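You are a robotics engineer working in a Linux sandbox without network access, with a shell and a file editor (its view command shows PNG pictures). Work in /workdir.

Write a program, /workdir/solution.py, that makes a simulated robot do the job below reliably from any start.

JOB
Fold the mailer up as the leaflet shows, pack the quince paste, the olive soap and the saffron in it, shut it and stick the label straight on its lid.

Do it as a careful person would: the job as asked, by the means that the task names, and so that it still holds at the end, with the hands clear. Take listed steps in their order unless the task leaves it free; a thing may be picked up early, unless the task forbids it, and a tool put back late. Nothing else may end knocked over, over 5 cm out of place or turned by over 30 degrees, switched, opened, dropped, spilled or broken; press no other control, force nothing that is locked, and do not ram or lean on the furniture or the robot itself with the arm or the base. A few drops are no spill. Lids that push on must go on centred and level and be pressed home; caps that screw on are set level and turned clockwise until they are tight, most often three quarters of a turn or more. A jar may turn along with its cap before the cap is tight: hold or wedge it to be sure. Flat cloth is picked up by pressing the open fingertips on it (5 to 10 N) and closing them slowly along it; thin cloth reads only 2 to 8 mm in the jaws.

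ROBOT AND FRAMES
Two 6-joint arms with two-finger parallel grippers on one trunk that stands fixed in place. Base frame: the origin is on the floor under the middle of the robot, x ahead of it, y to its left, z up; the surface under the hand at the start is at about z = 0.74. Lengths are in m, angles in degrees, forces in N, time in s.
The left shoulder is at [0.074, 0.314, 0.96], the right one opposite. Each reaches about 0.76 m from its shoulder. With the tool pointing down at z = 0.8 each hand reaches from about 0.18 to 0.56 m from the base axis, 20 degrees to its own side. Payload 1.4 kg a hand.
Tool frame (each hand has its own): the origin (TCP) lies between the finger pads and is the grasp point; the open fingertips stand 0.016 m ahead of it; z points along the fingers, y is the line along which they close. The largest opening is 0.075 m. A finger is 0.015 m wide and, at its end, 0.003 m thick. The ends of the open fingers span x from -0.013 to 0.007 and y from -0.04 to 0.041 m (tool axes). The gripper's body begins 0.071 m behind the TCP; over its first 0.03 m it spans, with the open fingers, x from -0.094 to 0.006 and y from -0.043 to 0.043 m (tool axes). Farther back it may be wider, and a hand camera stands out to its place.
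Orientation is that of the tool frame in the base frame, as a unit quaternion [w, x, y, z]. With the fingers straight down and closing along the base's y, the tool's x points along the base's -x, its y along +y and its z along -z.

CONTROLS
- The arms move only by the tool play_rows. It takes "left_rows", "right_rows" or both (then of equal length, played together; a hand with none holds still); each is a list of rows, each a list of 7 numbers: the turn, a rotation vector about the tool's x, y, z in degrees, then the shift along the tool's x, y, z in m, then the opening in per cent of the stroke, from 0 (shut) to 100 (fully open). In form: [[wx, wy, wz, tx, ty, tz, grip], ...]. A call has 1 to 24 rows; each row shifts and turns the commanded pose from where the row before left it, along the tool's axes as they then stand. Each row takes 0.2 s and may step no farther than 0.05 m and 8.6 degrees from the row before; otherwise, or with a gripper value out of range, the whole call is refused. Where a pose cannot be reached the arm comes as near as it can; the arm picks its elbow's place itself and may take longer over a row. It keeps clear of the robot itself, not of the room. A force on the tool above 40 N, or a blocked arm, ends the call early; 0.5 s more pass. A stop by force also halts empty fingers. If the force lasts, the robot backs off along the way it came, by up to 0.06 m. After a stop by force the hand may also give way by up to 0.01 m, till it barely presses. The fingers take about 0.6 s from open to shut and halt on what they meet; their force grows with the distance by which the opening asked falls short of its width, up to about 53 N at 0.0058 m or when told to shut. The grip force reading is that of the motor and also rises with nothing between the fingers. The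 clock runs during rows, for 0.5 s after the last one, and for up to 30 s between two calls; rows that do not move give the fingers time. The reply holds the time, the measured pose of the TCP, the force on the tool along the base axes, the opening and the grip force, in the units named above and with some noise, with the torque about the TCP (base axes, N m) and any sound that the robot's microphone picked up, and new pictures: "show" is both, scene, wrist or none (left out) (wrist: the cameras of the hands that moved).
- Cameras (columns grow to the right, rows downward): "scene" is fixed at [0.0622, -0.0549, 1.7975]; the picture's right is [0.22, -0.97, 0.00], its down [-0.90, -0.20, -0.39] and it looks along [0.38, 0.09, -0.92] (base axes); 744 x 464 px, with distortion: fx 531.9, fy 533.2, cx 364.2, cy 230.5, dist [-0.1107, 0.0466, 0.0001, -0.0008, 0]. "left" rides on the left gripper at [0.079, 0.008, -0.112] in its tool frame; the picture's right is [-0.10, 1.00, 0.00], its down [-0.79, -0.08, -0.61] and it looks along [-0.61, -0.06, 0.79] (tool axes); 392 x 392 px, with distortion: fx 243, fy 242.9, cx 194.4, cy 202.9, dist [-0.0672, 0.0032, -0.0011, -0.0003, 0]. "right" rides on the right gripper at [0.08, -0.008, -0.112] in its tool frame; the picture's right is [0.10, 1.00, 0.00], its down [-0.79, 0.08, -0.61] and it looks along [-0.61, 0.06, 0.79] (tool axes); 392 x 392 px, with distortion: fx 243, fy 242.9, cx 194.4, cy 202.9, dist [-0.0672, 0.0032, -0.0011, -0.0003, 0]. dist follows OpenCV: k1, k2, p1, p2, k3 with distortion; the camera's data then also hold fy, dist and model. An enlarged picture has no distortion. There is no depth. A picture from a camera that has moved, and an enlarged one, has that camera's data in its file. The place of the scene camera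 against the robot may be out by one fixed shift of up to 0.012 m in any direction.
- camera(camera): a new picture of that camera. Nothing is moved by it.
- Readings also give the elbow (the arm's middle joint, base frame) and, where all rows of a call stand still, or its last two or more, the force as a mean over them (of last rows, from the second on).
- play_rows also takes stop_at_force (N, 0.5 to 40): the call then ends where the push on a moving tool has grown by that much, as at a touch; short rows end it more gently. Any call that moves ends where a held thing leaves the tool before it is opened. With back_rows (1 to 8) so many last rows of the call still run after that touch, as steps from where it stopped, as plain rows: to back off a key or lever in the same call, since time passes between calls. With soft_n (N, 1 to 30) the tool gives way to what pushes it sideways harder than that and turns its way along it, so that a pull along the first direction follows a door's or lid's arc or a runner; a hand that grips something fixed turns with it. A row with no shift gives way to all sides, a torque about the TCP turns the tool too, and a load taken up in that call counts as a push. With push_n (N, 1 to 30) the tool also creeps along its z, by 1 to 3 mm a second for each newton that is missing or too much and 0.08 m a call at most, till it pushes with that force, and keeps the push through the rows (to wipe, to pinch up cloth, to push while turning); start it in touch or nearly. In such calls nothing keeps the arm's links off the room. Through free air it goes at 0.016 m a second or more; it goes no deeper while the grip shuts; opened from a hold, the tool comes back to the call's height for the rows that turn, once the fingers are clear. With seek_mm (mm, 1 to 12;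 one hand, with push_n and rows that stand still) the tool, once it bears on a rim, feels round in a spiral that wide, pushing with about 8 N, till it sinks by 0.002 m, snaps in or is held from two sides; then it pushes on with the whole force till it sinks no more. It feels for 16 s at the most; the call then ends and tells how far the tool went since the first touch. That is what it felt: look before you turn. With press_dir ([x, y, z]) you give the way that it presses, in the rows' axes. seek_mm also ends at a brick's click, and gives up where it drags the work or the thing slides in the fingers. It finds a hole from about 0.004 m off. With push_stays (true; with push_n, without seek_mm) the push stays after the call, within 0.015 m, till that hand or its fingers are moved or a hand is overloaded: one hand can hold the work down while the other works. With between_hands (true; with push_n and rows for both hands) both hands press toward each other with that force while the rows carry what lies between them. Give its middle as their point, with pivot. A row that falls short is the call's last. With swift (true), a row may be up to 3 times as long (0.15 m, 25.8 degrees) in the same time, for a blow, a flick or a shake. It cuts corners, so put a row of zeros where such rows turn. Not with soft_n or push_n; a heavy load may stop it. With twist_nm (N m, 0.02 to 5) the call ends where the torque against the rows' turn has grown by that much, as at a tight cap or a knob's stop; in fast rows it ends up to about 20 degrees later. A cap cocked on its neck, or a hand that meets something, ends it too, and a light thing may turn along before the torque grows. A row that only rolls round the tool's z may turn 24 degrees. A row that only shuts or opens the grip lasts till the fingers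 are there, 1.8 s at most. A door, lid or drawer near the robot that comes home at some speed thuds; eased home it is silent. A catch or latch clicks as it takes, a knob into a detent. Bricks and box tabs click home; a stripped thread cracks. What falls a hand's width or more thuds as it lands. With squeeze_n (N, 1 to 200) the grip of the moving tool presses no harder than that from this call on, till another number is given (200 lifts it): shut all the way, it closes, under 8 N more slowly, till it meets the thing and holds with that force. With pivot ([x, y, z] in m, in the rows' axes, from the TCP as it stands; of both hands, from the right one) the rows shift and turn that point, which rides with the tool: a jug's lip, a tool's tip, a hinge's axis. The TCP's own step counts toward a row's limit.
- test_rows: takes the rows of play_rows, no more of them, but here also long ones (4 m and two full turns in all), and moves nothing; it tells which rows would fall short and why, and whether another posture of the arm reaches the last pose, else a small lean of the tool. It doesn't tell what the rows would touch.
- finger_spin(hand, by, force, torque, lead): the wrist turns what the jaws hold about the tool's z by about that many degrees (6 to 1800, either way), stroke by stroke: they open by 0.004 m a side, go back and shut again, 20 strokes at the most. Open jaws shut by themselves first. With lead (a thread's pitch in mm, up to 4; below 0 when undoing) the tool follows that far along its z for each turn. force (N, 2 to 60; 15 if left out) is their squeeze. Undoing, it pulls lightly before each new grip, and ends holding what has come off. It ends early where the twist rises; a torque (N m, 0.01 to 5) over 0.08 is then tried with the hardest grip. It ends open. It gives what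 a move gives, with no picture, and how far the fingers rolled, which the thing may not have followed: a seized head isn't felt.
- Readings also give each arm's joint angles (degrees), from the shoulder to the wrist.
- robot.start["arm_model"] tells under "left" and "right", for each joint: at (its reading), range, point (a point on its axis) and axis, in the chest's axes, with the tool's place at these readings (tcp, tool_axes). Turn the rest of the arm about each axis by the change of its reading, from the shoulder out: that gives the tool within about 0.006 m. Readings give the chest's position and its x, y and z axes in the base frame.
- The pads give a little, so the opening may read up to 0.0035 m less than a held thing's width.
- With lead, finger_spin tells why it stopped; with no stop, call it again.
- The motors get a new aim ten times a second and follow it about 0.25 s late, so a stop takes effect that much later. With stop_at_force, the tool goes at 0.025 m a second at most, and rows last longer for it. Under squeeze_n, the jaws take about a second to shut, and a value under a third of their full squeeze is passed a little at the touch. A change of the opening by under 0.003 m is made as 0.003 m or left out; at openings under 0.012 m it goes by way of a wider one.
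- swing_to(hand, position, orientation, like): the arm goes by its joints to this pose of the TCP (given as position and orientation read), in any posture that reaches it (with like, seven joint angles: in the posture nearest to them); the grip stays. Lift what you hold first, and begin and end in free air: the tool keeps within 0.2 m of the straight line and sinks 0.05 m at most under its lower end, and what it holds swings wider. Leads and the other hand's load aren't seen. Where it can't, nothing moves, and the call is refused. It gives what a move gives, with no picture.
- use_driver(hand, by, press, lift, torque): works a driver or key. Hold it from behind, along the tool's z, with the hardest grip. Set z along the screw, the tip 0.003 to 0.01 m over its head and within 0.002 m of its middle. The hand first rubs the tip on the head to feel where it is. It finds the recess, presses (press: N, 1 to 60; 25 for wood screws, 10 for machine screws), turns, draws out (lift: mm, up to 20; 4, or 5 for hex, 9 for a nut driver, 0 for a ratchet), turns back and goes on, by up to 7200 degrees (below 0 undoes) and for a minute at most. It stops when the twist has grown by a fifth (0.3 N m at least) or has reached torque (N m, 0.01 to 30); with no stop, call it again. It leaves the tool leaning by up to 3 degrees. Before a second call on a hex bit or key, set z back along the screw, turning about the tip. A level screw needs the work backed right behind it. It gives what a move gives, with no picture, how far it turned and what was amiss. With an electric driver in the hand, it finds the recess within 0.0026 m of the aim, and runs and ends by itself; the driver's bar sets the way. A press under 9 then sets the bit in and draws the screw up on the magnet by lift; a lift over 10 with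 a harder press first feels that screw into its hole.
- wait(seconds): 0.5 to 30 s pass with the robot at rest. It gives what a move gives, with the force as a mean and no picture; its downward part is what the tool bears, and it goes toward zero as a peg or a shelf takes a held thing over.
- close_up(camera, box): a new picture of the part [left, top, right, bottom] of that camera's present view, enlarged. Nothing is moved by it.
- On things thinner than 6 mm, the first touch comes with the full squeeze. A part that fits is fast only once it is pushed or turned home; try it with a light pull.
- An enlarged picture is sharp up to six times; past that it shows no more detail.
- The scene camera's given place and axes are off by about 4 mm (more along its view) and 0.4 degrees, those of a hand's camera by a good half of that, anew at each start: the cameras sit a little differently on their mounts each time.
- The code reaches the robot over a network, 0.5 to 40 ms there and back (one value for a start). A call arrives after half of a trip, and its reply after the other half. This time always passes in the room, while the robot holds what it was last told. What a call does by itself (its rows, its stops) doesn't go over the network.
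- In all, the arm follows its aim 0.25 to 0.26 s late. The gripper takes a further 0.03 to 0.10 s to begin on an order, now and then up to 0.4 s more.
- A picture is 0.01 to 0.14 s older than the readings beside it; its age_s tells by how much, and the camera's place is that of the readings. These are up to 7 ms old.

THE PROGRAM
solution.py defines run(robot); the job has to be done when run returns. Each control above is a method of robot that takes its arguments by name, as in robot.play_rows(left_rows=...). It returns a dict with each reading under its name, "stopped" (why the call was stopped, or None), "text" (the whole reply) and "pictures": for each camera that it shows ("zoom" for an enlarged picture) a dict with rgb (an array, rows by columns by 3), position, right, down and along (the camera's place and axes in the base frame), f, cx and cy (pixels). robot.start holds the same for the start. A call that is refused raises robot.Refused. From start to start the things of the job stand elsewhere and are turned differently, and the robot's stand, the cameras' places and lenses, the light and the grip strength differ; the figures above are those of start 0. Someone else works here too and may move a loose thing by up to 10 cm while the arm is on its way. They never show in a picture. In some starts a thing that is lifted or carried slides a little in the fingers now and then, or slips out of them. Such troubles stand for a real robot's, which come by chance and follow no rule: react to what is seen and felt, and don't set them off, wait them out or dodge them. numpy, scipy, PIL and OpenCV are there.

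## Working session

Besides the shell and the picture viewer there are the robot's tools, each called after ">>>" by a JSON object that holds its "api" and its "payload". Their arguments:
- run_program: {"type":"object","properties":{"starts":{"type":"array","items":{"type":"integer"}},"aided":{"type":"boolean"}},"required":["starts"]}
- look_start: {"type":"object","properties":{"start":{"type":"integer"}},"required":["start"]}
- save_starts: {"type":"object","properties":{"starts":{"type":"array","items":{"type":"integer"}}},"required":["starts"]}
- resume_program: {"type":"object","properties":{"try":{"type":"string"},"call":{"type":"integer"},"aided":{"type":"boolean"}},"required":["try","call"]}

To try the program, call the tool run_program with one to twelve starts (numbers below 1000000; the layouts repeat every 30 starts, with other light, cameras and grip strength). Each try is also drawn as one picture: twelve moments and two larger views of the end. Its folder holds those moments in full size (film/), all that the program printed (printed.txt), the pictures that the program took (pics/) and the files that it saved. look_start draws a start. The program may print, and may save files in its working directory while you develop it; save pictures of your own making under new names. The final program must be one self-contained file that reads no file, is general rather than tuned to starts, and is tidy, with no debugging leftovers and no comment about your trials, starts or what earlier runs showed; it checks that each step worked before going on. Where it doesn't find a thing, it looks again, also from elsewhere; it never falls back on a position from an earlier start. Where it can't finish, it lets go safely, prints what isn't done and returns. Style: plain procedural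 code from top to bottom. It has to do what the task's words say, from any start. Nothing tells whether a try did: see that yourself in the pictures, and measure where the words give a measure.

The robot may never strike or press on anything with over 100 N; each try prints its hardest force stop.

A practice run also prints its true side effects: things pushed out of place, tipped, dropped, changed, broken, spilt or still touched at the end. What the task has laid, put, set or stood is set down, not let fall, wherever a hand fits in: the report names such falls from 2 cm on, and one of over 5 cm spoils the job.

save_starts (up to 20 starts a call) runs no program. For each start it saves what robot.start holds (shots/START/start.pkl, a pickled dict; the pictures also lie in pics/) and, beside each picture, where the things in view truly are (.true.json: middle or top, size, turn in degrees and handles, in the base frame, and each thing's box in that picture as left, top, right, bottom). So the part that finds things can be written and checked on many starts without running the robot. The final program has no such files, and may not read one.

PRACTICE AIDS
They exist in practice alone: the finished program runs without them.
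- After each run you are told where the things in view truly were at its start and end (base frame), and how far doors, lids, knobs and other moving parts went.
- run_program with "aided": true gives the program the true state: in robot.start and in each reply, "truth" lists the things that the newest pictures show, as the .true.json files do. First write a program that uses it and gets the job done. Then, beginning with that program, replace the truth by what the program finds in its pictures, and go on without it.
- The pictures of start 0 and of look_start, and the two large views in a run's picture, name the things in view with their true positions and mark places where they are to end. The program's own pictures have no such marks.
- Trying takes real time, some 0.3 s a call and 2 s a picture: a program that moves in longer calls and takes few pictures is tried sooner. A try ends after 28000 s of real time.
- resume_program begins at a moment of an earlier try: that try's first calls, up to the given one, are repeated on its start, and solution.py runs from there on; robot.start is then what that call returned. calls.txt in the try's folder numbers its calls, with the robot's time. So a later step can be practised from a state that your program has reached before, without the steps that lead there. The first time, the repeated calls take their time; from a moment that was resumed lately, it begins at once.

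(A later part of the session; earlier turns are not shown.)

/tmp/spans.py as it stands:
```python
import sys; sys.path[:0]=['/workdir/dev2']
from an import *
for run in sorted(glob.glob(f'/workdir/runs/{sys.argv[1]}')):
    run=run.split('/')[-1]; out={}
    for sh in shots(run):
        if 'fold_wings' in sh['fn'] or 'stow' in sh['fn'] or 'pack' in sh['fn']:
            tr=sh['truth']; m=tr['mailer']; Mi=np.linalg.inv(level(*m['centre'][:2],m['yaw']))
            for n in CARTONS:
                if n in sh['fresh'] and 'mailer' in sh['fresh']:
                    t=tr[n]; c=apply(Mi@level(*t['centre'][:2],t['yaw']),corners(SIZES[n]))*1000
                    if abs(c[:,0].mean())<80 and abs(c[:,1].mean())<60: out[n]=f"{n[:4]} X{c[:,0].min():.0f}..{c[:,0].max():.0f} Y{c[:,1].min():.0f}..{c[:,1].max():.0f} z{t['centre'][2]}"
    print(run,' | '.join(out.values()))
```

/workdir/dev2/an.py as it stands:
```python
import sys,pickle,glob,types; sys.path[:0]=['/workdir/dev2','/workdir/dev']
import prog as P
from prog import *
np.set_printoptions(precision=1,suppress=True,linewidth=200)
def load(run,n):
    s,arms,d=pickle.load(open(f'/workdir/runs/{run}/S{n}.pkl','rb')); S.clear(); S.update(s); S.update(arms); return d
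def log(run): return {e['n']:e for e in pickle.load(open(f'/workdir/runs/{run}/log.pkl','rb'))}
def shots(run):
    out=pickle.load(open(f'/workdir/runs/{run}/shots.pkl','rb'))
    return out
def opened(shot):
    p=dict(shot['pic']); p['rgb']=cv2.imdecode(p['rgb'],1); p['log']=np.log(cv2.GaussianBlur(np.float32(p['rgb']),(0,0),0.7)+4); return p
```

>>> {"api": "run_program", "payload": {"starts": [64,15,96,95,28,67,65,74,69,79,72,78], "aided": true}}

```text
start 64: the program ran to its end; ended at 1114 s after 1086 calls; force stops 0; side effects: none; picture: runs/105_start64/film.png
truly, at the start (base frame, m): mailer middle [0.353, 0.155, 0.741], turned -87.0 degrees; quince paste middle [0.457, 0.592, 0.749], turned 134.0 degrees; mailer inside top [0.357, 0.155, 0.743], turned -87.0 degrees; olive soap middle [0.686, 0.49, 0.749], turned -177.0 degrees; saffron middle [0.422, -0.214, 0.748], turned -7.0 degrees; label middle [0.507, -0.228, 0.815], turned -84.0 degrees; mailer right front ear middle [0.275, 0.036, 0.741], turned to -0.0 degrees (shut 90.0, open 0.0); mailer right wall top middle [0.362, -0.007, 0.741], turned to 0.0 degrees (shut 90.0, open 0.0); mailer right inner wall middle [0.365, -0.042, 0.741], turned to 0.0 degrees (shut 90.0, open 0.0); mailer right outer wall middle [0.36, 0.029, 0.741], turned to -0.0 degrees (shut 90.0, open 0.0); mailer front wall middle [0.267, 0.15, 0.741], turned to -0.0 degrees (shut 90.0, open 0.0); mailer right back ear middle [0.445, 0.047, 0.741], turned to 0.0 degrees (shut 90.0, open 0.0); mailer left front ear middle [0.261, 0.264, 0.741], turned to -0.0 degrees (shut 90.0, open 0.0); mailer left outer wall middle [0.345, 0.281, 0.741], turned to -0.0 degrees (shut 90.0, open 0.0); mailer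 left wall top middle [0.343, 0.317, 0.741], turned to 0.0 degrees (shut 90.0, open 0.0); mailer left inner wall middle [0.341, 0.352, 0.741], turned to 0.0 degrees (shut 90.0, open 0.0)
truly, at the end (base frame, m): mailer middle [0.399, 0.084, 0.741], turned -88.0 degrees; label middle [0.403, 0.063, 0.806], turned -89.0 degrees; mailer left wall top middle [0.397, 0.174, 0.807], turned to 82.5 degrees (shut 90.0, open 0.0); mailer left front ear middle [0.366, 0.173, 0.773], turned to 89.5 degrees (shut 90.0, open 0.0); mailer left outer wall middle [0.397, 0.177, 0.774], turned to 89.6 degrees (shut 90.0, open 0.0); mailer left inner wall middle [0.397, 0.17, 0.775], turned to 96.8 degrees (shut 90.0, open 0.0); mailer left lid wing middle [0.399, 0.162, 0.781], turned to 99.8 degrees (shut 90.0, open 0.0)
truly, parts that move: mailer right front ear turns from 90 (shut) to 0 (open) degrees: -0 at the start, -29.3 to 141.3 on the way, 89.5 at the end; mailer right wall top turns from 90 (shut) to 0 (open) degrees: 0 at the start, 0 to 99.3 on the way, 80.6 at the end; mailer right inner wall turns from 90 (shut) to 0 (open) degrees: 0 at the start, 0 to 111 on the way, 98.7 at the end; mailer right outer wall turns from 90 (shut) to 0 (open) degrees: -0 at the start, -0 to 90.4 on the way, 89.6 at the end; mailer front wall turns from 90 (shut) to 0 (open) degrees: -0 at the start, -0 to 147.6 on the way, 89.3 at the end; mailer right back ear turns from 90 (shut) to 0 (open) degrees: 0 at the start, -60.5 to 148.3 on the way, 89.5 at the end; mailer left front ear turns from 90 (shut) to 0 (open) degrees: -0 at the start, -29.3 to 143.3 on the way, 89.5 at the end; mailer left outer wall turns from 90 (shut) to 0 (open) degrees: -0 at the start, -0 to 90.4 on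 the way, 89.6 at the end

start 15: the program ran to its end; ended at 1145 s after 1158 calls; force stops 0; side effects: none; picture: runs/105_start15/film.png
truly, at the start (base frame, m): mailer middle [0.408, -0.028, 0.741], turned -9.0 degrees; quince paste middle [0.325, 0.422, 0.749], turned 145.0 degrees; mailer inside top [0.409, -0.024, 0.743], turned -9.0 degrees; olive soap middle [0.264, 0.285, 0.749], turned -21.0 degrees; saffron middle [0.272, -0.2, 0.748], turned -16.0 degrees; label middle [0.398, -0.232, 0.815], turned -119.0 degrees; mailer left lid wing middle [0.331, 0.158, 0.741], turned to 0.0 degrees (shut 90.0, open 0.0); mailer tuck flap middle [0.448, 0.222, 0.741], turned to -0.0 degrees (shut 90.0, open 0.0); mailer lid middle [0.435, 0.141, 0.741], turned to -0.0 degrees (shut 90.0, open 0.0); mailer left back ear middle [0.309, 0.074, 0.741], turned to 0.0 degrees (shut 90.0, open 0.0); mailer back wall middle [0.422, 0.058, 0.741], turned to -0.0 degrees (shut 90.0, open 0.0); mailer left front ear middle [0.282, -0.094, 0.741], turned to -0.0 degrees (shut 90.0, open 0.0); mailer left outer wall middle [0.284, -0.008, 0.741], turned to -0.0 degrees (shut 90.0, open 0.0); mailer left wall top middle [0.248, -0.002, 0.741], turned to 0.0 degrees (shut 90.0, open 0.0); mailer right lid wing middle [0.54, 0.125, 0.741], turned to 0.0 degrees (shut 90.0, open 0.0); mailer left inner wall middle [0.214, 0.003, 0.741], turned to 0.0 degrees (shut 90.0, open 0.0)
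truly, at the end (base frame, m): label middle [0.411, 0.084, 0.806], turned -91.0 degrees; label feeder middle [0.434, -0.251, 0.777], turned -119.0 degrees; mailer left wall top middle [0.41, 0.194, 0.807], turned to 81.3 degrees (shut 90.0, open 0.0); mailer left outer wall middle [0.41, 0.197, 0.774], turned to 89.6 degrees (shut 90.0, open 0.0); mailer left inner wall middle [0.41, 0.19, 0.776], turned to 98.0 degrees (shut 90.0, open 0.0); mailer left lid wing middle [0.412, 0.182, 0.781], turned to 99.4 degrees (shut 90.0, open 0.0)
truly, parts that move: mailer left lid wing turns from 90 (shut) to 0 (open) degrees: 0 at the start, -1.4 to 172 on the way, 99.4 at the end; mailer tuck flap turns from 90 (shut) to 0 (open) degrees: -0 at the start, -0 to 115.1 on the way, 88.1 at the end; mailer lid turns from 90 (shut) to 0 (open) degrees: -0 at the start, -29.1 to 91.5 on the way, 91.5 at the end; mailer left back ear turns from 90 (shut) to 0 (open) degrees: 0 at the start, -70.3 to 172 on the way, 89.5 at the end; mailer back wall turns from 90 (shut) to 0 (open) degrees: -0 at the start, -0 to 158.7 on the way, 91 at the end; mailer left front ear turns from 90 (shut) to 0 (open) degrees: -0 at the start, -30.2 to 144.4 on the way, 89.5 at the end; mailer left outer wall turns from 90 (shut) to 0 (open) degrees: -0 at the start, -0 to 90.4 on the way, 89.6 at the end; mailer left wall top turns from 90 (shut) to 0 (open) degrees: 0 at the start, 0 to 98.9 on the way, 81.3 at the end

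start 96: the program ran to its end; ended at 1125 s after 1073 calls; force stops 0; side effects: none; picture: runs/105_start96/film.png
truly, at the start (base frame, m): mailer middle [0.375, 0.099, 0.741], turned -94.0 degrees; quince paste middle [0.375, 0.475, 0.749], turned 48.0 degrees; mailer inside top [0.379, 0.099, 0.743], turned -94.0 degrees; olive soap middle [0.537, 0.481, 0.749], turned 96.0 degrees; saffron middle [0.35, -0.19, 0.748], turned 175.0 degrees; label middle [0.565, -0.252, 0.815], turned -50.0 degrees; mailer left inner wall middle [0.389, 0.296, 0.741], turned to 0.0 degrees (shut 90.0, open 0.0); mailer right front ear middle [0.282, -0.008, 0.741], turned to -0.0 degrees (shut 90.0, open 0.0); mailer left wall top middle [0.386, 0.261, 0.741], turned to 0.0 degrees (shut 90.0, open 0.0); mailer right wall top middle [0.363, -0.062, 0.741], turned to 0.0 degrees (shut 90.0, open 0.0); mailer right inner wall middle [0.36, -0.098, 0.741], turned to 0.0 degrees (shut 90.0, open 0.0); mailer right outer wall middle [0.366, -0.027, 0.741], turned to -0.0 degrees (shut 90.0, open 0.0); mailer left outer wall middle [0.384, 0.225, 0.741], turned to -0.0 degrees (shut 90.0, open 0.0); mailer left front ear middle [0.298, 0.219, 0.741], turned to -0.0 degrees (shut 90.0, open 0.0); mailer left back ear middle [0.468, 0.206, 0.741], turned to 0.0 degrees (shut 90.0, open 0.0); mailer front wall middle [0.289, 0.105, 0.741], turned to 0.0 degrees (shut 90.0, open 0.0)
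truly, at the end (base frame, m): label middle [0.411, 0.068, 0.806], turned -92.0 degrees; mailer left wall top middle [0.413, 0.177, 0.807], turned to 80.6 degrees (shut 90.0, open 0.0); mailer left outer wall middle [0.413, 0.181, 0.774], turned to 89.6 degrees (shut 90.0, open 0.0); mailer left inner wall middle [0.413, 0.174, 0.776], turned to 98.7 degrees (shut 90.0, open 0.0); mailer left lid wing middle [0.415, 0.165, 0.781], turned to 99.3 degrees (shut 90.0, open 0.0)
truly, parts that move: mailer left inner wall turns from 90 (shut) to 0 (open) degrees: 0 at the start, 0 to 109.4 on the way, 98.7 at the end; mailer right front ear turns from 90 (shut) to 0 (open) degrees: -0 at the start, -27.9 to 141.1 on the way, 89.5 at the end; mailer left wall top turns from 90 (shut) to 0 (open) degrees: 0 at the start, 0 to 98.8 on the way, 80.6 at the end; mailer right wall top turns from 90 (shut) to 0 (open) degrees: 0 at the start, 0 to 98.8 on the way, 80.5 at the end; mailer right inner wall turns from 90 (shut) to 0 (open) degrees: 0 at the start, 0 to 99.4 on the way, 98.8 at the end; mailer right outer wall turns from 90 (shut) to 0 (open) degrees: -0 at the start, -0 to 90.4 on the way, 89.6 at the end; mailer left outer wall turns from 90 (shut) to 0 (open) degrees: -0 at the start, -0 to 90.4 on the way, 89.6 at the end; mailer left front ear turns from 90 (shut) to 0 (open) degrees: -0 at the start, -27.9 to 144.8 on the way, 89.5 at the end

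start 95: the program ran to its end; ended at 1128 s after 1104 calls; force stops 0; side effects: none; picture: runs/105_start95/film.png
truly, at the start (base frame, m): mailer middle [0.45, 0.131, 0.741], turned -75.0 degrees; quince paste middle [0.45, 0.397, 0.749], turned -35.0 degrees; mailer inside top [0.454, 0.132, 0.743], turned -75.0 degrees; olive soap middle [0.307, 0.335, 0.749], turned 73.0 degrees; saffron middle [0.47, -0.226, 0.748], turned 127.0 degrees; label middle [0.622, -0.203, 0.815], turned -125.0 degrees; mailer left front ear middle [0.339, 0.219, 0.741], turned to -0.0 degrees (shut 90.0, open 0.0); mailer right front ear middle [0.398, -0.001, 0.741], turned to -0.0 degrees (shut 90.0, open 0.0); mailer left outer wall middle [0.418, 0.252, 0.741], turned to -0.0 degrees (shut 90.0, open 0.0); mailer left wall top middle [0.409, 0.287, 0.741], turned to 0.0 degrees (shut 90.0, open 0.0); mailer left inner wall middle [0.4, 0.321, 0.741], turned to 0.0 degrees (shut 90.0, open 0.0); mailer front wall middle [0.367, 0.108, 0.741], turned to 0.0 degrees (shut 90.0, open 0.0); mailer right wall top middle [0.492, -0.026, 0.741], turned to 0.0 degrees (shut 90.0, open 0.0); mailer right inner wall middle [0.501, -0.06, 0.741], turned to 0.0 degrees (shut 90.0, open 0.0); mailer right outer wall middle [0.483, 0.009, 0.741], turned to -0.0 degrees (shut 90.0, open 0.0); mailer left back ear middle [0.503, 0.262, 0.741], turned to 0.0 degrees (shut 90.0, open 0.0)
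truly, at the end (base frame, m): mailer middle [0.415, 0.124, 0.741], turned -87.0 degrees; label middle [0.419, 0.119, 0.806], turned -87.0 degrees; mailer left wall top middle [0.41, 0.214, 0.807], turned to 80.7 degrees (shut 90.0, open 0.0); mailer left front ear middle [0.38, 0.212, 0.773], turned to 89.5 degrees (shut 90.0, open 0.0); mailer left outer wall middle [0.41, 0.217, 0.774], turned to 89.6 degrees (shut 90.0, open 0.0); mailer left inner wall middle [0.41, 0.21, 0.776], turned to 98.6 degrees (shut 90.0, open 0.0); mailer left lid wing middle [0.412, 0.202, 0.781], turned to 99.2 degrees (shut 90.0, open 0.0)
truly, parts that move: mailer left front ear turns from 90 (shut) to 0 (open) degrees: -0 at the start, -68.3 to 144 on the way, 89.5 at the end; mailer right front ear turns from 90 (shut) to 0 (open) degrees: -0 at the start, -68.3 to 142.1 on the way, 89.5 at the end; mailer left outer wall turns from 90 (shut) to 0 (open) degrees: -0 at the start, -0 to 90.4 on the way, 89.6 at the end; mailer left wall top turns from 90 (shut) to 0 (open) degrees: 0 at the start, 0 to 98.9 on the way, 80.7 at the end; mailer left inner wall turns from 90 (shut) to 0 (open) degrees: 0 at the start, 0 to 105.8 on the way, 98.6 at the end; mailer front wall turns from 90 (shut) to 0 (open) degrees: 0 at the start, 0 to 158.5 on the way, 89.3 at the end; mailer right wall top turns from 90 (shut) to 0 (open) degrees: 0 at the start, 0 to 97.7 on the way, 80.5 at the end; mailer right inner wall turns from 90 (shut) to 0 (open) degrees: 0 at the start, 0 to 109.3 on the way, 98.8 at the end

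start 28: the program ran to its end; ended at 1054 s after 1032 calls; force stops 0; side effects: none; picture: runs/105_start28/film.png
truly, at the start (base frame, m): mailer middle [0.433, 0.012, 0.741], turned -95.0 degrees; quince paste middle [0.449, 0.293, 0.749], turned 173.0 degrees; mailer inside top [0.437, 0.012, 0.743], turned -95.0 degrees; olive soap middle [0.544, 0.355, 0.749], turned -106.0 degrees; saffron middle [0.357, -0.366, 0.748], turned -146.0 degrees; label middle [0.524, -0.251, 0.815], turned -105.0 degrees; mailer left front ear middle [0.358, 0.133, 0.741], turned to -0.0 degrees (shut 90.0, open 0.0); mailer front wall middle [0.347, 0.02, 0.741], turned to 0.0 degrees (shut 90.0, open 0.0); mailer left outer wall middle [0.444, 0.138, 0.741], turned to -0.0 degrees (shut 90.0, open 0.0); mailer right front ear middle [0.338, -0.094, 0.741], turned to -0.0 degrees (shut 90.0, open 0.0); mailer left wall top middle [0.447, 0.174, 0.741], turned to 0.0 degrees (shut 90.0, open 0.0); mailer left inner wall middle [0.45, 0.209, 0.741], turned to 0.0 degrees (shut 90.0, open 0.0); mailer right outer wall middle [0.422, -0.113, 0.741], turned to -0.0 degrees (shut 90.0, open 0.0); mailer right wall top middle [0.418, -0.149, 0.741], turned to 0.0 degrees (shut 90.0, open 0.0); mailer left back ear middle [0.527, 0.118, 0.741], turned to 0.0 degrees (shut 90.0, open 0.0); mailer right inner wall middle [0.415, -0.184, 0.741], turned to 0.0 degrees (shut 90.0, open 0.0)
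truly, at the end (base frame, m): mailer middle [0.431, 0.101, 0.741], turned -90.0 degrees; label middle [0.428, 0.084, 0.806], turned -89.0 degrees; mailer left wall top middle [0.43, 0.191, 0.807], turned to 80.4 degrees (shut 90.0, open 0.0); mailer left front ear middle [0.4, 0.191, 0.773], turned to 89.5 degrees (shut 90.0, open 0.0); mailer left outer wall middle [0.43, 0.195, 0.774], turned to 89.6 degrees (shut 90.0, open 0.0); mailer left inner wall middle [0.43, 0.187, 0.776], turned to 98.9 degrees (shut 90.0, open 0.0); mailer left lid wing middle [0.432, 0.179, 0.781], turned to 99.3 degrees (shut 90.0, open 0.0); label feeder middle [0.564, -0.262, 0.777], turned -105.0 degrees
truly, parts that move: mailer left front ear turns from 90 (shut) to 0 (open) degrees: -0 at the start, -53.1 to 143.8 on the way, 89.5 at the end; mailer front wall turns from 90 (shut) to 0 (open) degrees: 0 at the start, 0 to 153.9 on the way, 89.3 at the end; mailer left outer wall turns from 90 (shut) to 0 (open) degrees: -0 at the start, -0 to 90.4 on the way, 89.6 at the end; mailer right front ear turns from 90 (shut) to 0 (open) degrees: -0 at the start, -53.1 to 142.4 on the way, 89.5 at the end; mailer left wall top turns from 90 (shut) to 0 (open) degrees: 0 at the start, 0 to 99.2 on the way, 80.4 at the end; mailer left inner wall turns from 90 (shut) to 0 (open) degrees: 0 at the start, 0 to 99 on the way, 98.9 at the end; mailer right outer wall turns from 90 (shut) to 0 (open) degrees: -0 at the start, -0 to 90.4 on the way, 89.6 at the end; mailer right wall top turns from 90 (shut) to 0 (open) degrees: 0 at the start, 0 to 99.2 on the way, 80.5 at the end

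start 67: the program ran to its end; ended at 922 s after 859 calls; force stops 0; side effects: none; picture: runs/105_start67/film.png
truly, at the start (base frame, m): mailer middle [0.353, 0.085, 0.741], turned -142.0 degrees; quince paste middle [0.298, 0.398, 0.749], turned 37.0 degrees; mailer inside top [0.355, 0.082, 0.743], turned -142.0 degrees; olive soap middle [0.278, 0.495, 0.749], turned 162.0 degrees; saffron middle [0.318, -0.183, 0.748], turned 162.0 degrees; label middle [0.498, -0.23, 0.815], turned -95.0 degrees; mailer right back ear middle [0.314, -0.052, 0.741], turned to 0.0 degrees (shut 90.0, open 0.0); mailer right outer wall middle [0.253, 0.009, 0.741], turned to -0.0 degrees (shut 90.0, open 0.0); mailer right wall top middle [0.225, -0.013, 0.741], turned to 0.0 degrees (shut 90.0, open 0.0); mailer right inner wall middle [0.197, -0.035, 0.741], turned to 0.0 degrees (shut 90.0, open 0.0); mailer right lid wing middle [0.373, -0.115, 0.741], turned to 0.0 degrees (shut 90.0, open 0.0); mailer right front ear middle [0.211, 0.083, 0.741], turned to -0.0 degrees (shut 90.0, open 0.0); mailer back wall middle [0.406, 0.017, 0.741], turned to -0.0 degrees (shut 90.0, open 0.0); mailer lid middle [0.457, -0.051, 0.741], turned to -0.0 degrees (shut 90.0, open 0.0); mailer front wall middle [0.3, 0.154, 0.741], turned to 0.0 degrees (shut 90.0, open 0.0); mailer left front ear middle [0.391, 0.222, 0.741], turned to -0.0 degrees (shut 90.0, open 0.0)
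truly, at the end (base frame, m): mailer middle [0.425, 0.114, 0.741], turned -101.0 degrees; quince paste middle [0.386, 0.49, 0.749], turned 32.0 degrees; mailer inside top [0.429, 0.114, 0.743], turned -101.0 degrees; olive soap middle [0.278, 0.495, 0.749], turned 162.0 degrees; saffron middle [0.318, -0.183, 0.748], turned 162.0 degrees; label middle [0.498, -0.23, 0.815], turned -95.0 degrees; mailer left front ear middle [0.376, 0.233, 0.772], turned to -46.0 degrees (shut 90.0, open 0.0); mailer left inner wall middle [0.464, 0.307, 0.755], turned to 1.1 degrees (shut 90.0, open 0.0); mailer left wall top middle [0.457, 0.273, 0.75], turned to 0.9 degrees (shut 90.0, open 0.0); mailer left outer wall middle [0.45, 0.238, 0.745], turned to 6.7 degrees (shut 90.0, open 0.0); mailer left lid wing middle [0.505, 0.206, 0.858], turned to 0.0 degrees (shut 90.0, open 0.0); mailer front wall middle [0.372, 0.125, 0.774], turned to 89.5 degrees (shut 90.0, open 0.0); label feeder middle [0.539, -0.233, 0.777], turned -95.0 degrees
truly, parts that move: mailer right back ear turns from 90 (shut) to 0 (open) degrees: 0 at the start, -69.7 to 147.8 on the way, 66.6 at the end; mailer right outer wall turns from 90 (shut) to 0 (open) degrees: -0 at the start, -12.7 to 90.4 on the way, 8.5 at the end; mailer right wall top turns from 90 (shut) to 0 (open) degrees: 0 at the start, -12.4 to 71.3 on the way, 0.3 at the end; mailer right inner wall turns from 90 (shut) to 0 (open) degrees: 0 at the start, 0 to 127.7 on the way, 75.9 at the end; mailer right lid wing turns from 90 (shut) to 0 (open) degrees: 0 at the start, 0 to 153.3 on the way, 87.4 at the end; mailer right front ear turns from 90 (shut) to 0 (open) degrees: -0 at the start, -69.1 to 141.8 on the way, 80.1 at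 the end; mailer back wall turns from 90 (shut) to 0 (open) degrees: -0 at the start, -0.1 to 158.6 on the way, 83.1 at the end; mailer lid turns from 90 (shut) to 0 (open) degrees: -0 at the start, -28.9 to 8.8 on the way, 8.8 at the end

start 65: the program ran to its end; ended at 1121 s after 1100 calls; force stops 0; side effects: none; picture: runs/105_start65/film.png
truly, at the start (base frame, m): mailer middle [0.451, 0.13, 0.741], turned -75.0 degrees; quince paste middle [0.45, 0.397, 0.749], turned -35.0 degrees; mailer inside top [0.454, 0.131, 0.743], turned -75.0 degrees; olive soap middle [0.307, 0.335, 0.749], turned 73.0 degrees; saffron middle [0.47, -0.226, 0.748], turned 127.0 degrees; label middle [0.622, -0.203, 0.815], turned -125.0 degrees; mailer left front ear middle [0.339, 0.218, 0.741], turned to -0.0 degrees (shut 90.0, open 0.0); mailer left outer wall middle [0.418, 0.252, 0.741], turned to -0.0 degrees (shut 90.0, open 0.0); mailer left wall top middle [0.409, 0.287, 0.741], turned to 0.0 degrees (shut 90.0, open 0.0); mailer left inner wall middle [0.4, 0.321, 0.741], turned to 0.0 degrees (shut 90.0, open 0.0); mailer front wall middle [0.367, 0.108, 0.741], turned to 0.0 degrees (shut 90.0, open 0.0); mailer left back ear middle [0.503, 0.262, 0.741], turned to 0.0 degrees (shut 90.0, open 0.0); mailer back wall middle [0.534, 0.153, 0.741], turned to -0.0 degrees (shut 90.0, open 0.0); mailer left lid wing middle [0.589, 0.277, 0.741], turned to 0.0 degrees (shut 90.0, open 0.0); mailer right front ear middle [0.398, -0.001, 0.741], turned to -0.0 degrees (shut 90.0, open 0.0); mailer right outer wall middle [0.483, 0.009, 0.741], turned to -0.0 degrees (shut 90.0, open 0.0)
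truly, at the end (base frame, m): mailer middle [0.41, 0.087, 0.741], turned -88.0 degrees; label middle [0.42, 0.076, 0.806], turned -88.0 degrees; mailer left wall top middle [0.407, 0.177, 0.807], turned to 80.5 degrees (shut 90.0, open 0.0); mailer left front ear middle [0.376, 0.176, 0.773], turned to 89.5 degrees (shut 90.0, open 0.0); mailer left outer wall middle [0.407, 0.181, 0.774], turned to 89.6 degrees (shut 90.0, open 0.0); mailer left inner wall middle [0.407, 0.173, 0.776], turned to 98.8 degrees (shut 90.0, open 0.0); mailer left lid wing middle [0.409, 0.165, 0.781], turned to 99.1 degrees (shut 90.0, open 0.0)
truly, parts that move: mailer left front ear turns from 90 (shut) to 0 (open) degrees: -0 at the start, -71.2 to 143.5 on the way, 89.5 at the end; mailer left outer wall turns from 90 (shut) to 0 (open) degrees: -0 at the start, -0 to 90.4 on the way, 89.6 at the end; mailer left wall top turns from 90 (shut) to 0 (open) degrees: 0 at the start, 0 to 99.2 on the way, 80.5 at the end; mailer left inner wall turns from 90 (shut) to 0 (open) degrees: 0 at the start, 0 to 105.4 on the way, 98.8 at the end; mailer front wall turns from 90 (shut) to 0 (open) degrees: 0 at the start, 0 to 159.1 on the way, 89.3 at the end; mailer left back ear turns from 90 (shut) to 0 (open) degrees: 0 at the start, -74.3 to 156.2 on the way, 89.5 at the end; mailer back wall turns from 90 (shut) to 0 (open) degrees: -0 at the start, -0 to 160 on the way, 91 at the end; mailer left lid wing turns from 90 (shut) to 0 (open) degrees: 0 at the start, 0 to 172 on the way, 99.1 at the end

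start 74: the program ran to its end; ended at 1182 s after 1156 calls; force stops 0; side effects: none; picture: runs/105_start74/film.png
truly, at the start (base frame, m): mailer middle [0.509, 0.035, 0.741], turned -157.0 degrees; quince paste middle [0.426, 0.251, 0.749], turned -124.0 degrees; mailer inside top [0.51, 0.032, 0.743], turned -157.0 degrees; olive soap middle [0.579, 0.296, 0.749], turned -40.0 degrees; saffron middle [0.334, -0.195, 0.748], turned 109.0 degrees; label middle [0.419, -0.346, 0.815], turned -72.0 degrees; mailer right inner wall middle [0.327, -0.041, 0.741], turned to 0.0 degrees (shut 90.0, open 0.0); mailer right wall top middle [0.359, -0.028, 0.741], turned to 0.0 degrees (shut 90.0, open 0.0); mailer right front ear middle [0.371, 0.069, 0.741], turned to -0.0 degrees (shut 90.0, open 0.0); mailer right back ear middle [0.437, -0.087, 0.741], turned to 0.0 degrees (shut 90.0, open 0.0); mailer right outer wall middle [0.392, -0.014, 0.741], turned to -0.0 degrees (shut 90.0, open 0.0); mailer front wall middle [0.475, 0.115, 0.741], turned to 0.0 degrees (shut 90.0, open 0.0); mailer right lid wing middle [0.478, -0.164, 0.741], turned to 0.0 degrees (shut 90.0, open 0.0); label feeder middle [0.458, -0.333, 0.777], turned -72.0 degrees; mailer back wall middle [0.542, -0.045, 0.741], turned to -0.0 degrees (shut 90.0, open 0.0); mailer left front ear middle [0.58, 0.158, 0.741], turned to -0.0 degrees (shut 90.0, open 0.0)
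truly, at the end (base frame, m): mailer middle [0.407, 0.105, 0.741], turned -90.0 degrees; label middle [0.405, 0.083, 0.806], turned -90.0 degrees; label feeder middle [0.458, -0.333, 0.777], turned -72.0 degrees; mailer left wall top middle [0.407, 0.196, 0.807], turned to 82.6 degrees (shut 90.0, open 0.0); mailer left front ear middle [0.376, 0.195, 0.773], turned to 89.5 degrees (shut 90.0, open 0.0); mailer left outer wall middle [0.407, 0.199, 0.774], turned to 89.6 degrees (shut 90.0, open 0.0); mailer left inner wall middle [0.407, 0.192, 0.775], turned to 96.7 degrees (shut 90.0, open 0.0); mailer left lid wing middle [0.408, 0.184, 0.781], turned to 99.1 degrees (shut 90.0, open 0.0)
truly, parts that move: mailer right inner wall turns from 90 (shut) to 0 (open) degrees: 0 at the start, 0 to 110.8 on the way, 98.5 at the end; mailer right wall top turns from 90 (shut) to 0 (open) degrees: 0 at the start, 0 to 98.9 on the way, 80.8 at the end; mailer right front ear turns from 90 (shut) to 0 (open) degrees: -0 at the start, -49.8 to 141.5 on the way, 89.5 at the end; mailer right back ear turns from 90 (shut) to 0 (open) degrees: 0 at the start, -71 to 143.6 on the way, 89.5 at the end; mailer right outer wall turns from 90 (shut) to 0 (open) degrees: -0 at the start, -0 to 90.4 on the way, 89.6 at the end; mailer front wall turns from 90 (shut) to 0 (open) degrees: 0 at the start, 0 to 152.9 on the way, 89.3 at the end; mailer right lid wing turns from 90 (shut) to 0 (open) degrees: 0 at the start, -0.5 to 172 on the way, 95.1 at the end; mailer back wall turns from 90 (shut) to 0 (open) degrees: -0 at the start, -0 to 159 on the way, 91 at the end

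start 69: the program ran to its end; ended at 1114 s after 1094 calls; force stops 0; side effects: none; picture: runs/105_start69/film.png
truly, at the start (base frame, m): mailer middle [0.316, 0.094, 0.741], turned -98.0 degrees; quince paste middle [0.295, 0.392, 0.749], turned 115.0 degrees; mailer inside top [0.32, 0.093, 0.743], turned -98.0 degrees; olive soap middle [0.528, 0.373, 0.749], turned -94.0 degrees; saffron middle [0.366, -0.194, 0.748], turned 154.0 degrees; label middle [0.496, -0.203, 0.815], turned -109.0 degrees; mailer right wall top middle [0.295, -0.067, 0.741], turned to 0.0 degrees (shut 90.0, open 0.0); mailer right inner wall middle [0.29, -0.102, 0.741], turned to 0.0 degrees (shut 90.0, open 0.0); mailer right outer wall middle [0.3, -0.031, 0.741], turned to -0.0 degrees (shut 90.0, open 0.0); mailer right front ear middle [0.217, -0.008, 0.741], turned to -0.0 degrees (shut 90.0, open 0.0); mailer right back ear middle [0.386, -0.03, 0.741], turned to 0.0 degrees (shut 90.0, open 0.0); mailer front wall middle [0.231, 0.105, 0.741], turned to -0.0 degrees (shut 90.0, open 0.0); mailer left front ear middle [0.247, 0.218, 0.741], turned to -0.0 degrees (shut 90.0, open 0.0); mailer back wall middle [0.402, 0.082, 0.741], turned to -0.0 degrees (shut 90.0, open 0.0); mailer left outer wall middle [0.333, 0.219, 0.741], turned to -0.0 degrees (shut 90.0, open 0.0); mailer right lid wing middle [0.472, -0.034, 0.741], turned to 0.0 degrees (shut 90.0, open 0.0)
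truly, at the end (base frame, m): mailer middle [0.404, 0.092, 0.741], turned -88.0 degrees; label middle [0.403, 0.069, 0.806], turned -87.0 degrees; mailer left wall top middle [0.401, 0.182, 0.807], turned to 81.7 degrees (shut 90.0, open 0.0); mailer left front ear middle [0.37, 0.181, 0.773], turned to 89.5 degrees (shut 90.0, open 0.0); mailer left outer wall middle [0.4, 0.185, 0.774], turned to 89.6 degrees (shut 90.0, open 0.0); mailer left inner wall middle [0.401, 0.178, 0.776], turned to 97.6 degrees (shut 90.0, open 0.0); mailer left lid wing middle [0.402, 0.17, 0.781], turned to 99.3 degrees (shut 90.0, open 0.0)
truly, parts that move: mailer right wall top turns from 90 (shut) to 0 (open) degrees: 0 at the start, 0 to 95.6 on the way, 81.3 at the end; mailer right inner wall turns from 90 (shut) to 0 (open) degrees: 0 at the start, 0 to 109.3 on the way, 98 at the end; mailer right outer wall turns from 90 (shut) to 0 (open) degrees: -0 at the start, -0 to 90.4 on the way, 89.6 at the end; mailer right front ear turns from 90 (shut) to 0 (open) degrees: -0 at the start, -29.5 to 142.4 on the way, 89.5 at the end; mailer right back ear turns from 90 (shut) to 0 (open) degrees: 0 at the start, -69.6 to 137.3 on the way, 89.5 at the end; mailer front wall turns from 90 (shut) to 0 (open) degrees: -0 at the start, -0 to 147.6 on the way, 89.4 at the end; mailer left front ear turns from 90 (shut) to 0 (open) degrees: -0 at the start, -29.5 to 144.4 on the way, 89.5 at the end; mailer back wall turns from 90 (shut) to 0 (open) degrees: -0 at the start, -0 to 158.5 on the way, 91 at the end

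start 79: the program ran to its end; ended at 1139 s after 1151 calls; force stops 0; side effects: none; picture: runs/105_start79/film.png
truly, at the start (base frame, m): mailer middle [0.445, 0.057, 0.741], turned -102.0 degrees; quince paste middle [0.455, 0.404, 0.749], turned -130.0 degrees; mailer inside top [0.449, 0.057, 0.743], turned -102.0 degrees; olive soap middle [0.69, 0.205, 0.749], turned -26.0 degrees; saffron middle [0.705, -0.121, 0.748], turned 51.0 degrees; label middle [0.513, -0.293, 0.815], turned -74.0 degrees; mailer right front ear middle [0.338, -0.036, 0.741], turned to -0.0 degrees (shut 90.0, open 0.0); mailer right inner wall middle [0.404, -0.135, 0.741], turned to 0.0 degrees (shut 90.0, open 0.0); mailer right wall top middle [0.411, -0.101, 0.741], turned to 0.0 degrees (shut 90.0, open 0.0); mailer front wall middle [0.361, 0.076, 0.741], turned to 0.0 degrees (shut 90.0, open 0.0); mailer left front ear middle [0.386, 0.187, 0.741], turned to -0.0 degrees (shut 90.0, open 0.0); mailer right outer wall middle [0.419, -0.066, 0.741], turned to -0.0 degrees (shut 90.0, open 0.0); mailer left outer wall middle [0.472, 0.181, 0.741], turned to -0.0 degrees (shut 90.0, open 0.0); mailer right back ear middle [0.504, -0.072, 0.741], turned to 0.0 degrees (shut 90.0, open 0.0); mailer left wall top middle [0.479, 0.216, 0.741], turned to 0.0 degrees (shut 90.0, open 0.0); mailer left inner wall middle [0.487, 0.25, 0.741], turned to 0.0 degrees (shut 90.0, open 0.0)
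truly, at the end (base frame, m): mailer middle [0.41, 0.106, 0.741], turned -89.0 degrees; label middle [0.408, 0.086, 0.806], turned -89.0 degrees; mailer left wall top middle [0.409, 0.196, 0.807], turned to 80.1 degrees (shut 90.0, open 0.0); mailer left front ear middle [0.378, 0.195, 0.773], turned to 89.5 degrees (shut 90.0, open 0.0); mailer left outer wall middle [0.409, 0.199, 0.774], turned to 89.7 degrees (shut 90.0, open 0.0); mailer left inner wall middle [0.409, 0.192, 0.776], turned to 99.2 degrees (shut 90.0, open 0.0); mailer left lid wing middle [0.41, 0.184, 0.781], turned to 99.3 degrees (shut 90.0, open 0.0); label feeder middle [0.553, -0.281, 0.777], turned -74.0 degrees
truly, parts that move: mailer right front ear turns from 90 (shut) to 0 (open) degrees: -0 at the start, -31.5 to 144.1 on the way, 89.5 at the end; mailer right inner wall turns from 90 (shut) to 0 (open) degrees: 0 at the start, 0 to 105.4 on the way, 98.3 at the end; mailer right wall top turns from 90 (shut) to 0 (open) degrees: 0 at the start, 0 to 99.5 on the way, 81 at the end; mailer front wall turns from 90 (shut) to 0 (open) degrees: 0 at the start, 0 to 148.1 on the way, 89.3 at the end; mailer left front ear turns from 90 (shut) to 0 (open) degrees: -0 at the start, -31.5 to 142.2 on the way, 89.5 at the end; mailer right outer wall turns from 90 (shut) to 0 (open) degrees: -0 at the start, -0 to 90.4 on the way, 89.6 at the end; mailer left outer wall turns from 90 (shut) to 0 (open) degrees: -0 at the start, -0 to 90.4 on the way, 89.7 at the end; mailer right back ear turns from 90 (shut) to 0 (open) degrees: 0 at the start, -72.8 to 151.3 on the way, 89.5 at the end

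start 72: the program ran to its end; ended at 1123 s after 1098 calls; force stops 0; side effects: none; picture: runs/105_start72/film.png
truly, at the start (base frame, m): mailer middle [0.473, 0.106, 0.741], turned -108.0 degrees; quince paste middle [0.4, 0.334, 0.749], turned 9.0 degrees; mailer inside top [0.476, 0.105, 0.743], turned -108.0 degrees; olive soap middle [0.693, 0.336, 0.749], turned 132.0 degrees; saffron middle [0.429, -0.282, 0.748], turned -123.0 degrees; label middle [0.624, -0.209, 0.815], turned -103.0 degrees; mailer right inner wall middle [0.41, -0.081, 0.741], turned to 0.0 degrees (shut 90.0, open 0.0); mailer left front ear middle [0.428, 0.241, 0.741], turned to -0.0 degrees (shut 90.0, open 0.0); mailer right wall top middle [0.421, -0.048, 0.741], turned to 0.0 degrees (shut 90.0, open 0.0); mailer right front ear middle [0.356, 0.025, 0.741], turned to -0.0 degrees (shut 90.0, open 0.0); mailer front wall middle [0.391, 0.133, 0.741], turned to 0.0 degrees (shut 90.0, open 0.0); mailer right outer wall middle [0.433, -0.014, 0.741], turned to -0.0 degrees (shut 90.0, open 0.0); mailer left outer wall middle [0.513, 0.225, 0.741], turned to -0.0 degrees (shut 90.0, open 0.0); mailer left wall top middle [0.524, 0.259, 0.741], turned to 0.0 degrees (shut 90.0, open 0.0); mailer right back ear middle [0.517, -0.029, 0.741], turned to 0.0 degrees (shut 90.0, open 0.0); mailer left inner wall middle [0.535, 0.293, 0.741], turned to 0.0 degrees (shut 90.0, open 0.0)
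truly, at the end (base frame, m): mailer middle [0.405, 0.109, 0.741], turned -89.0 degrees; label middle [0.403, 0.087, 0.806], turned -90.0 degrees; mailer left wall top middle [0.404, 0.199, 0.807], turned to 82.8 degrees (shut 90.0, open 0.0); mailer left front ear middle [0.373, 0.198, 0.773], turned to 89.5 degrees (shut 90.0, open 0.0); mailer left outer wall middle [0.404, 0.202, 0.774], turned to 89.6 degrees (shut 90.0, open 0.0); mailer left inner wall middle [0.404, 0.195, 0.775], turned to 96.5 degrees (shut 90.0, open 0.0); mailer left lid wing middle [0.405, 0.187, 0.781], turned to 99.4 degrees (shut 90.0, open 0.0)
truly, parts that move: mailer right inner wall turns from 90 (shut) to 0 (open) degrees: 0 at the start, 0 to 107.6 on the way, 98.8 at the end; mailer left front ear turns from 90 (shut) to 0 (open) degrees: -0 at the start, -69.3 to 143.8 on the way, 89.5 at the end; mailer right wall top turns from 90 (shut) to 0 (open) degrees: 0 at the start, 0 to 95.9 on the way, 80.5 at the end; mailer right front ear turns from 90 (shut) to 0 (open) degrees: -0 at the start, -69.3 to 140.1 on the way, 89.5 at the end; mailer front wall turns from 90 (shut) to 0 (open) degrees: 0 at the start, 0 to 158.6 on the way, 89.3 at the end; mailer right outer wall turns from 90 (shut) to 0 (open) degrees: -0 at the start, -0 to 90.4 on the way, 89.6 at the end; mailer left outer wall turns from 90 (shut) to 0 (open) degrees: -0 at the start, -0.3 to 90.4 on the way, 89.6 at the end; mailer left wall top turns from 90 (shut) to 0 (open) degrees: 0 at the start, 0 to 99 on the way, 82.8 at the end

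start 78: the program ran to its end; ended at 1177 s after 1149 calls; force stops 0; side effects: none; picture: runs/105_start78/film.png
truly, at the start (base frame, m): mailer middle [0.389, 0.11, 0.741], turned -113.0 degrees; quince paste middle [0.389, 0.381, 0.749], turned 5.0 degrees; mailer inside top [0.392, 0.108, 0.743], turned -113.0 degrees; olive soap middle [0.585, 0.374, 0.749], turned -111.0 degrees; saffron middle [0.277, -0.175, 0.748], turned -94.0 degrees; label middle [0.488, -0.302, 0.815], turned -61.0 degrees; mailer right inner wall middle [0.313, -0.072, 0.741], turned to 0.0 degrees (shut 90.0, open 0.0); mailer right wall top middle [0.327, -0.04, 0.741], turned to 0.0 degrees (shut 90.0, open 0.0); mailer right outer wall middle [0.341, -0.007, 0.741], turned to -0.0 degrees (shut 90.0, open 0.0); mailer right back ear middle [0.424, -0.028, 0.741], turned to 0.0 degrees (shut 90.0, open 0.0); mailer right front ear middle [0.267, 0.037, 0.741], turned to -0.0 degrees (shut 90.0, open 0.0); mailer right lid wing middle [0.507, -0.054, 0.741], turned to 0.0 degrees (shut 90.0, open 0.0); mailer back wall middle [0.469, 0.077, 0.741], turned to -0.0 degrees (shut 90.0, open 0.0); mailer front wall middle [0.309, 0.143, 0.741], turned to 0.0 degrees (shut 90.0, open 0.0); mailer lid middle [0.547, 0.044, 0.741], turned to -0.0 degrees (shut 90.0, open 0.0); label feeder middle [0.524, -0.282, 0.777], turned -61.0 degrees
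truly, at the end (base frame, m): mailer middle [0.423, 0.11, 0.741], turned -90.0 degrees; label middle [0.418, 0.089, 0.806], turned -89.0 degrees; mailer left wall top middle [0.423, 0.2, 0.807], turned to 80.8 degrees (shut 90.0, open 0.0); mailer left front ear middle [0.392, 0.2, 0.773], turned to 89.5 degrees (shut 90.0, open 0.0); label feeder middle [0.524, -0.282, 0.777], turned -61.0 degrees; mailer left outer wall middle [0.423, 0.203, 0.774], turned to 89.6 degrees (shut 90.0, open 0.0); mailer left inner wall middle [0.423, 0.196, 0.776], turned to 98.5 degrees (shut 90.0, open 0.0); mailer left lid wing middle [0.424, 0.188, 0.781], turned to 99.2 degrees (shut 90.0, open 0.0)
truly, parts that move: mailer right inner wall turns from 90 (shut) to 0 (open) degrees: 0 at the start, 0 to 110 on the way, 98.1 at the end; mailer right wall top turns from 90 (shut) to 0 (open) degrees: 0 at the start, 0 to 97.2 on the way, 81.2 at the end; mailer right outer wall turns from 90 (shut) to 0 (open) degrees: -0 at the start, -0 to 90.4 on the way, 89.6 at the end; mailer right back ear turns from 90 (shut) to 0 (open) degrees: 0 at the start, -71.1 to 140.8 on the way, 89.5 at the end; mailer right front ear turns from 90 (shut) to 0 (open) degrees: -0 at the start, -47.1 to 141.9 on the way, 89.5 at the end; mailer right lid wing turns from 90 (shut) to 0 (open) degrees: 0 at the start, -0.6 to 172 on the way, 93.7 at the end; mailer back wall turns from 90 (shut) to 0 (open) degrees: -0 at the start, -0 to 159 on the way, 91 at the end; mailer front wall turns from 90 (shut) to 0 (open) degrees: 0 at the start, 0 to 152.1 on the way, 89.3 at the end
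```

```bash
cd /workdir; grep -E "FAIL|TROUBLE|PRINT|!!|Error" runs/105_start*/log.txt | grep -v click | cut -c10-230; python3 /tmp/spans.py '105_*'; for r in runs/105_*; do echo -n "$r "; grep -h press_label $r/log.txt | grep -o "label\[.*" | tail -1; done
```

```text
start65/log.txt:.take_label() @1001-1016 TROUBLE the label stays on its feeder M(407,98,-87.9) t0 mine[0.1,-0.8,-0.6] ba91 fr89 LBE90 LFE90 LI99 LO90 LT80 LW99 li91 RBE90 RFE90 RI99 RO90 RT81 RW95 tu88
start65/log.txt:FAIL the label stays on its feeder ['stick_label:2068', 'take_label:2027'] @1016
start65/log.txt:PRINT Trouble: the label stays on its feeder.
start67/log.txt:TROUBLE gave up []
start74/log.txt:..pick(quince paste,left,0,28) @804-820 TROUBLE stopped in row 6 (left hand): the held thing left the tool; the commanded pose is now the measured one M(396,119,-110.7) t0 mine[2.7,0.5,-0.2] ba89 fr90 LBE9
start96/log.txt:.push_wing(right) @916-922 TROUBLE the right wing is not between the fingers M(407,102,-98.1) t0 mine[-0.4,-0.8,0.2] ba91 fr90 LBE90 LFE90 LI99 LO90 LT81 LW99 li-13 RBE90 RFE90 RI99 RO90 RT80 RW100 tu6
start96/log.txt:FAIL the right wing is not between the fingers ['fold_wings:1892', 'fold:1496', '<lambda>:1892', 'push_wing:1872', 'break_wing:1856'] @922
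start96/log.txt:PRINT Trouble: the right wing is not between the fingers.
105_start15 oliv X-67..-23 Y-18..45 z0.752 | quin X-19..29 Y-26..49 z0.752 | saff X30..66 Y-28..24 z0.751
105_start28 oliv X-68..-26 Y-25..36 z0.752 | quin X-26..22 Y-30..45 z0.752 | saff X22..58 Y-23..29 z0.751
105_start64 oliv X-68..-24 Y-33..30 z0.752 | quin X-20..29 Y-41..35 z0.752 | saff X28..67 Y-25..28 z0.751
105_start65 oliv X-67..-23 Y-29..34 z0.752 | quin X-18..30 Y-37..38 z0.752 | saff X31..67 Y-28..24 z0.751
105_start67 
105_start69 oliv X-65..-24 Y-29..32 z0.752 | quin X-25..24 Y-36..40 z0.752 | saff X24..61 Y-26..26 z0.751
105_start72 oliv X-65..-22 Y-23..39 z0.752 | quin X-17..31 Y-30..45 z0.752 | saff X31..67 Y-24..28 z0.751
105_start74 oliv X-64..-22 Y-25..37 z0.752 | quin X-21..27 Y-25..50 z0.752 | saff X27..63 Y-26..26 z0.751
105_start78 oliv X-64..-23 Y-25..35 z0.752 | quin X-18..30 Y-24..51 z0.752 | saff X30..66 Y-28..24 z0.751
105_start79 oliv X-66..-23 Y-23..39 z0.752 | quin X-22..26 Y-32..43 z0.752 | saff X27..64 Y-28..25 z0.751
105_start95 oliv X-65..-22 Y-24..38 z0.752 | quin X-20..32 Y-31..47 z0.752 | saff X29..68 Y-26..28 z0.751
105_start96 oliv X-64..-22 Y-26..34 z0.752 | quin X-20..29 Y-29..47 z0.752 | saff X29..67 Y-24..29 z0.751
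runs/105_start15 label[20.0,-0.3,-2.0] z[0.804, 0.808] t3
runs/105_start28 label[17.0,-3.0,1.0] z[0.804, 0.808] t3
runs/105_start64 label[21.1,3.3,-1.0] z[0.804, 0.808] t3
runs/105_start65 label[11.3,9.6,-0.0] z[0.804, 0.808] t3
runs/105_start67 runs/105_start69 label[23.0,-1.8,1.0] z[0.804, 0.808] t3
runs/105_start72 label[22.0,-2.4,-1.0] z[0.804, 0.808] t3
runs/105_start74 label[22.0,-2.0,-0.0] z[0.804, 0.808] t3
runs/105_start78 label[21.0,-5.0,1.0] z[0.804, 0.808] t3
runs/105_start79 label[20.0,-2.3,0.0] z[0.804, 0.808] t3
runs/105_start95 label[5.2,3.7,0.0] z[0.804, 0.808] t3
runs/105_start96 label[19.0,-1.0,-2.0] z[0.804, 0.808] t3
```

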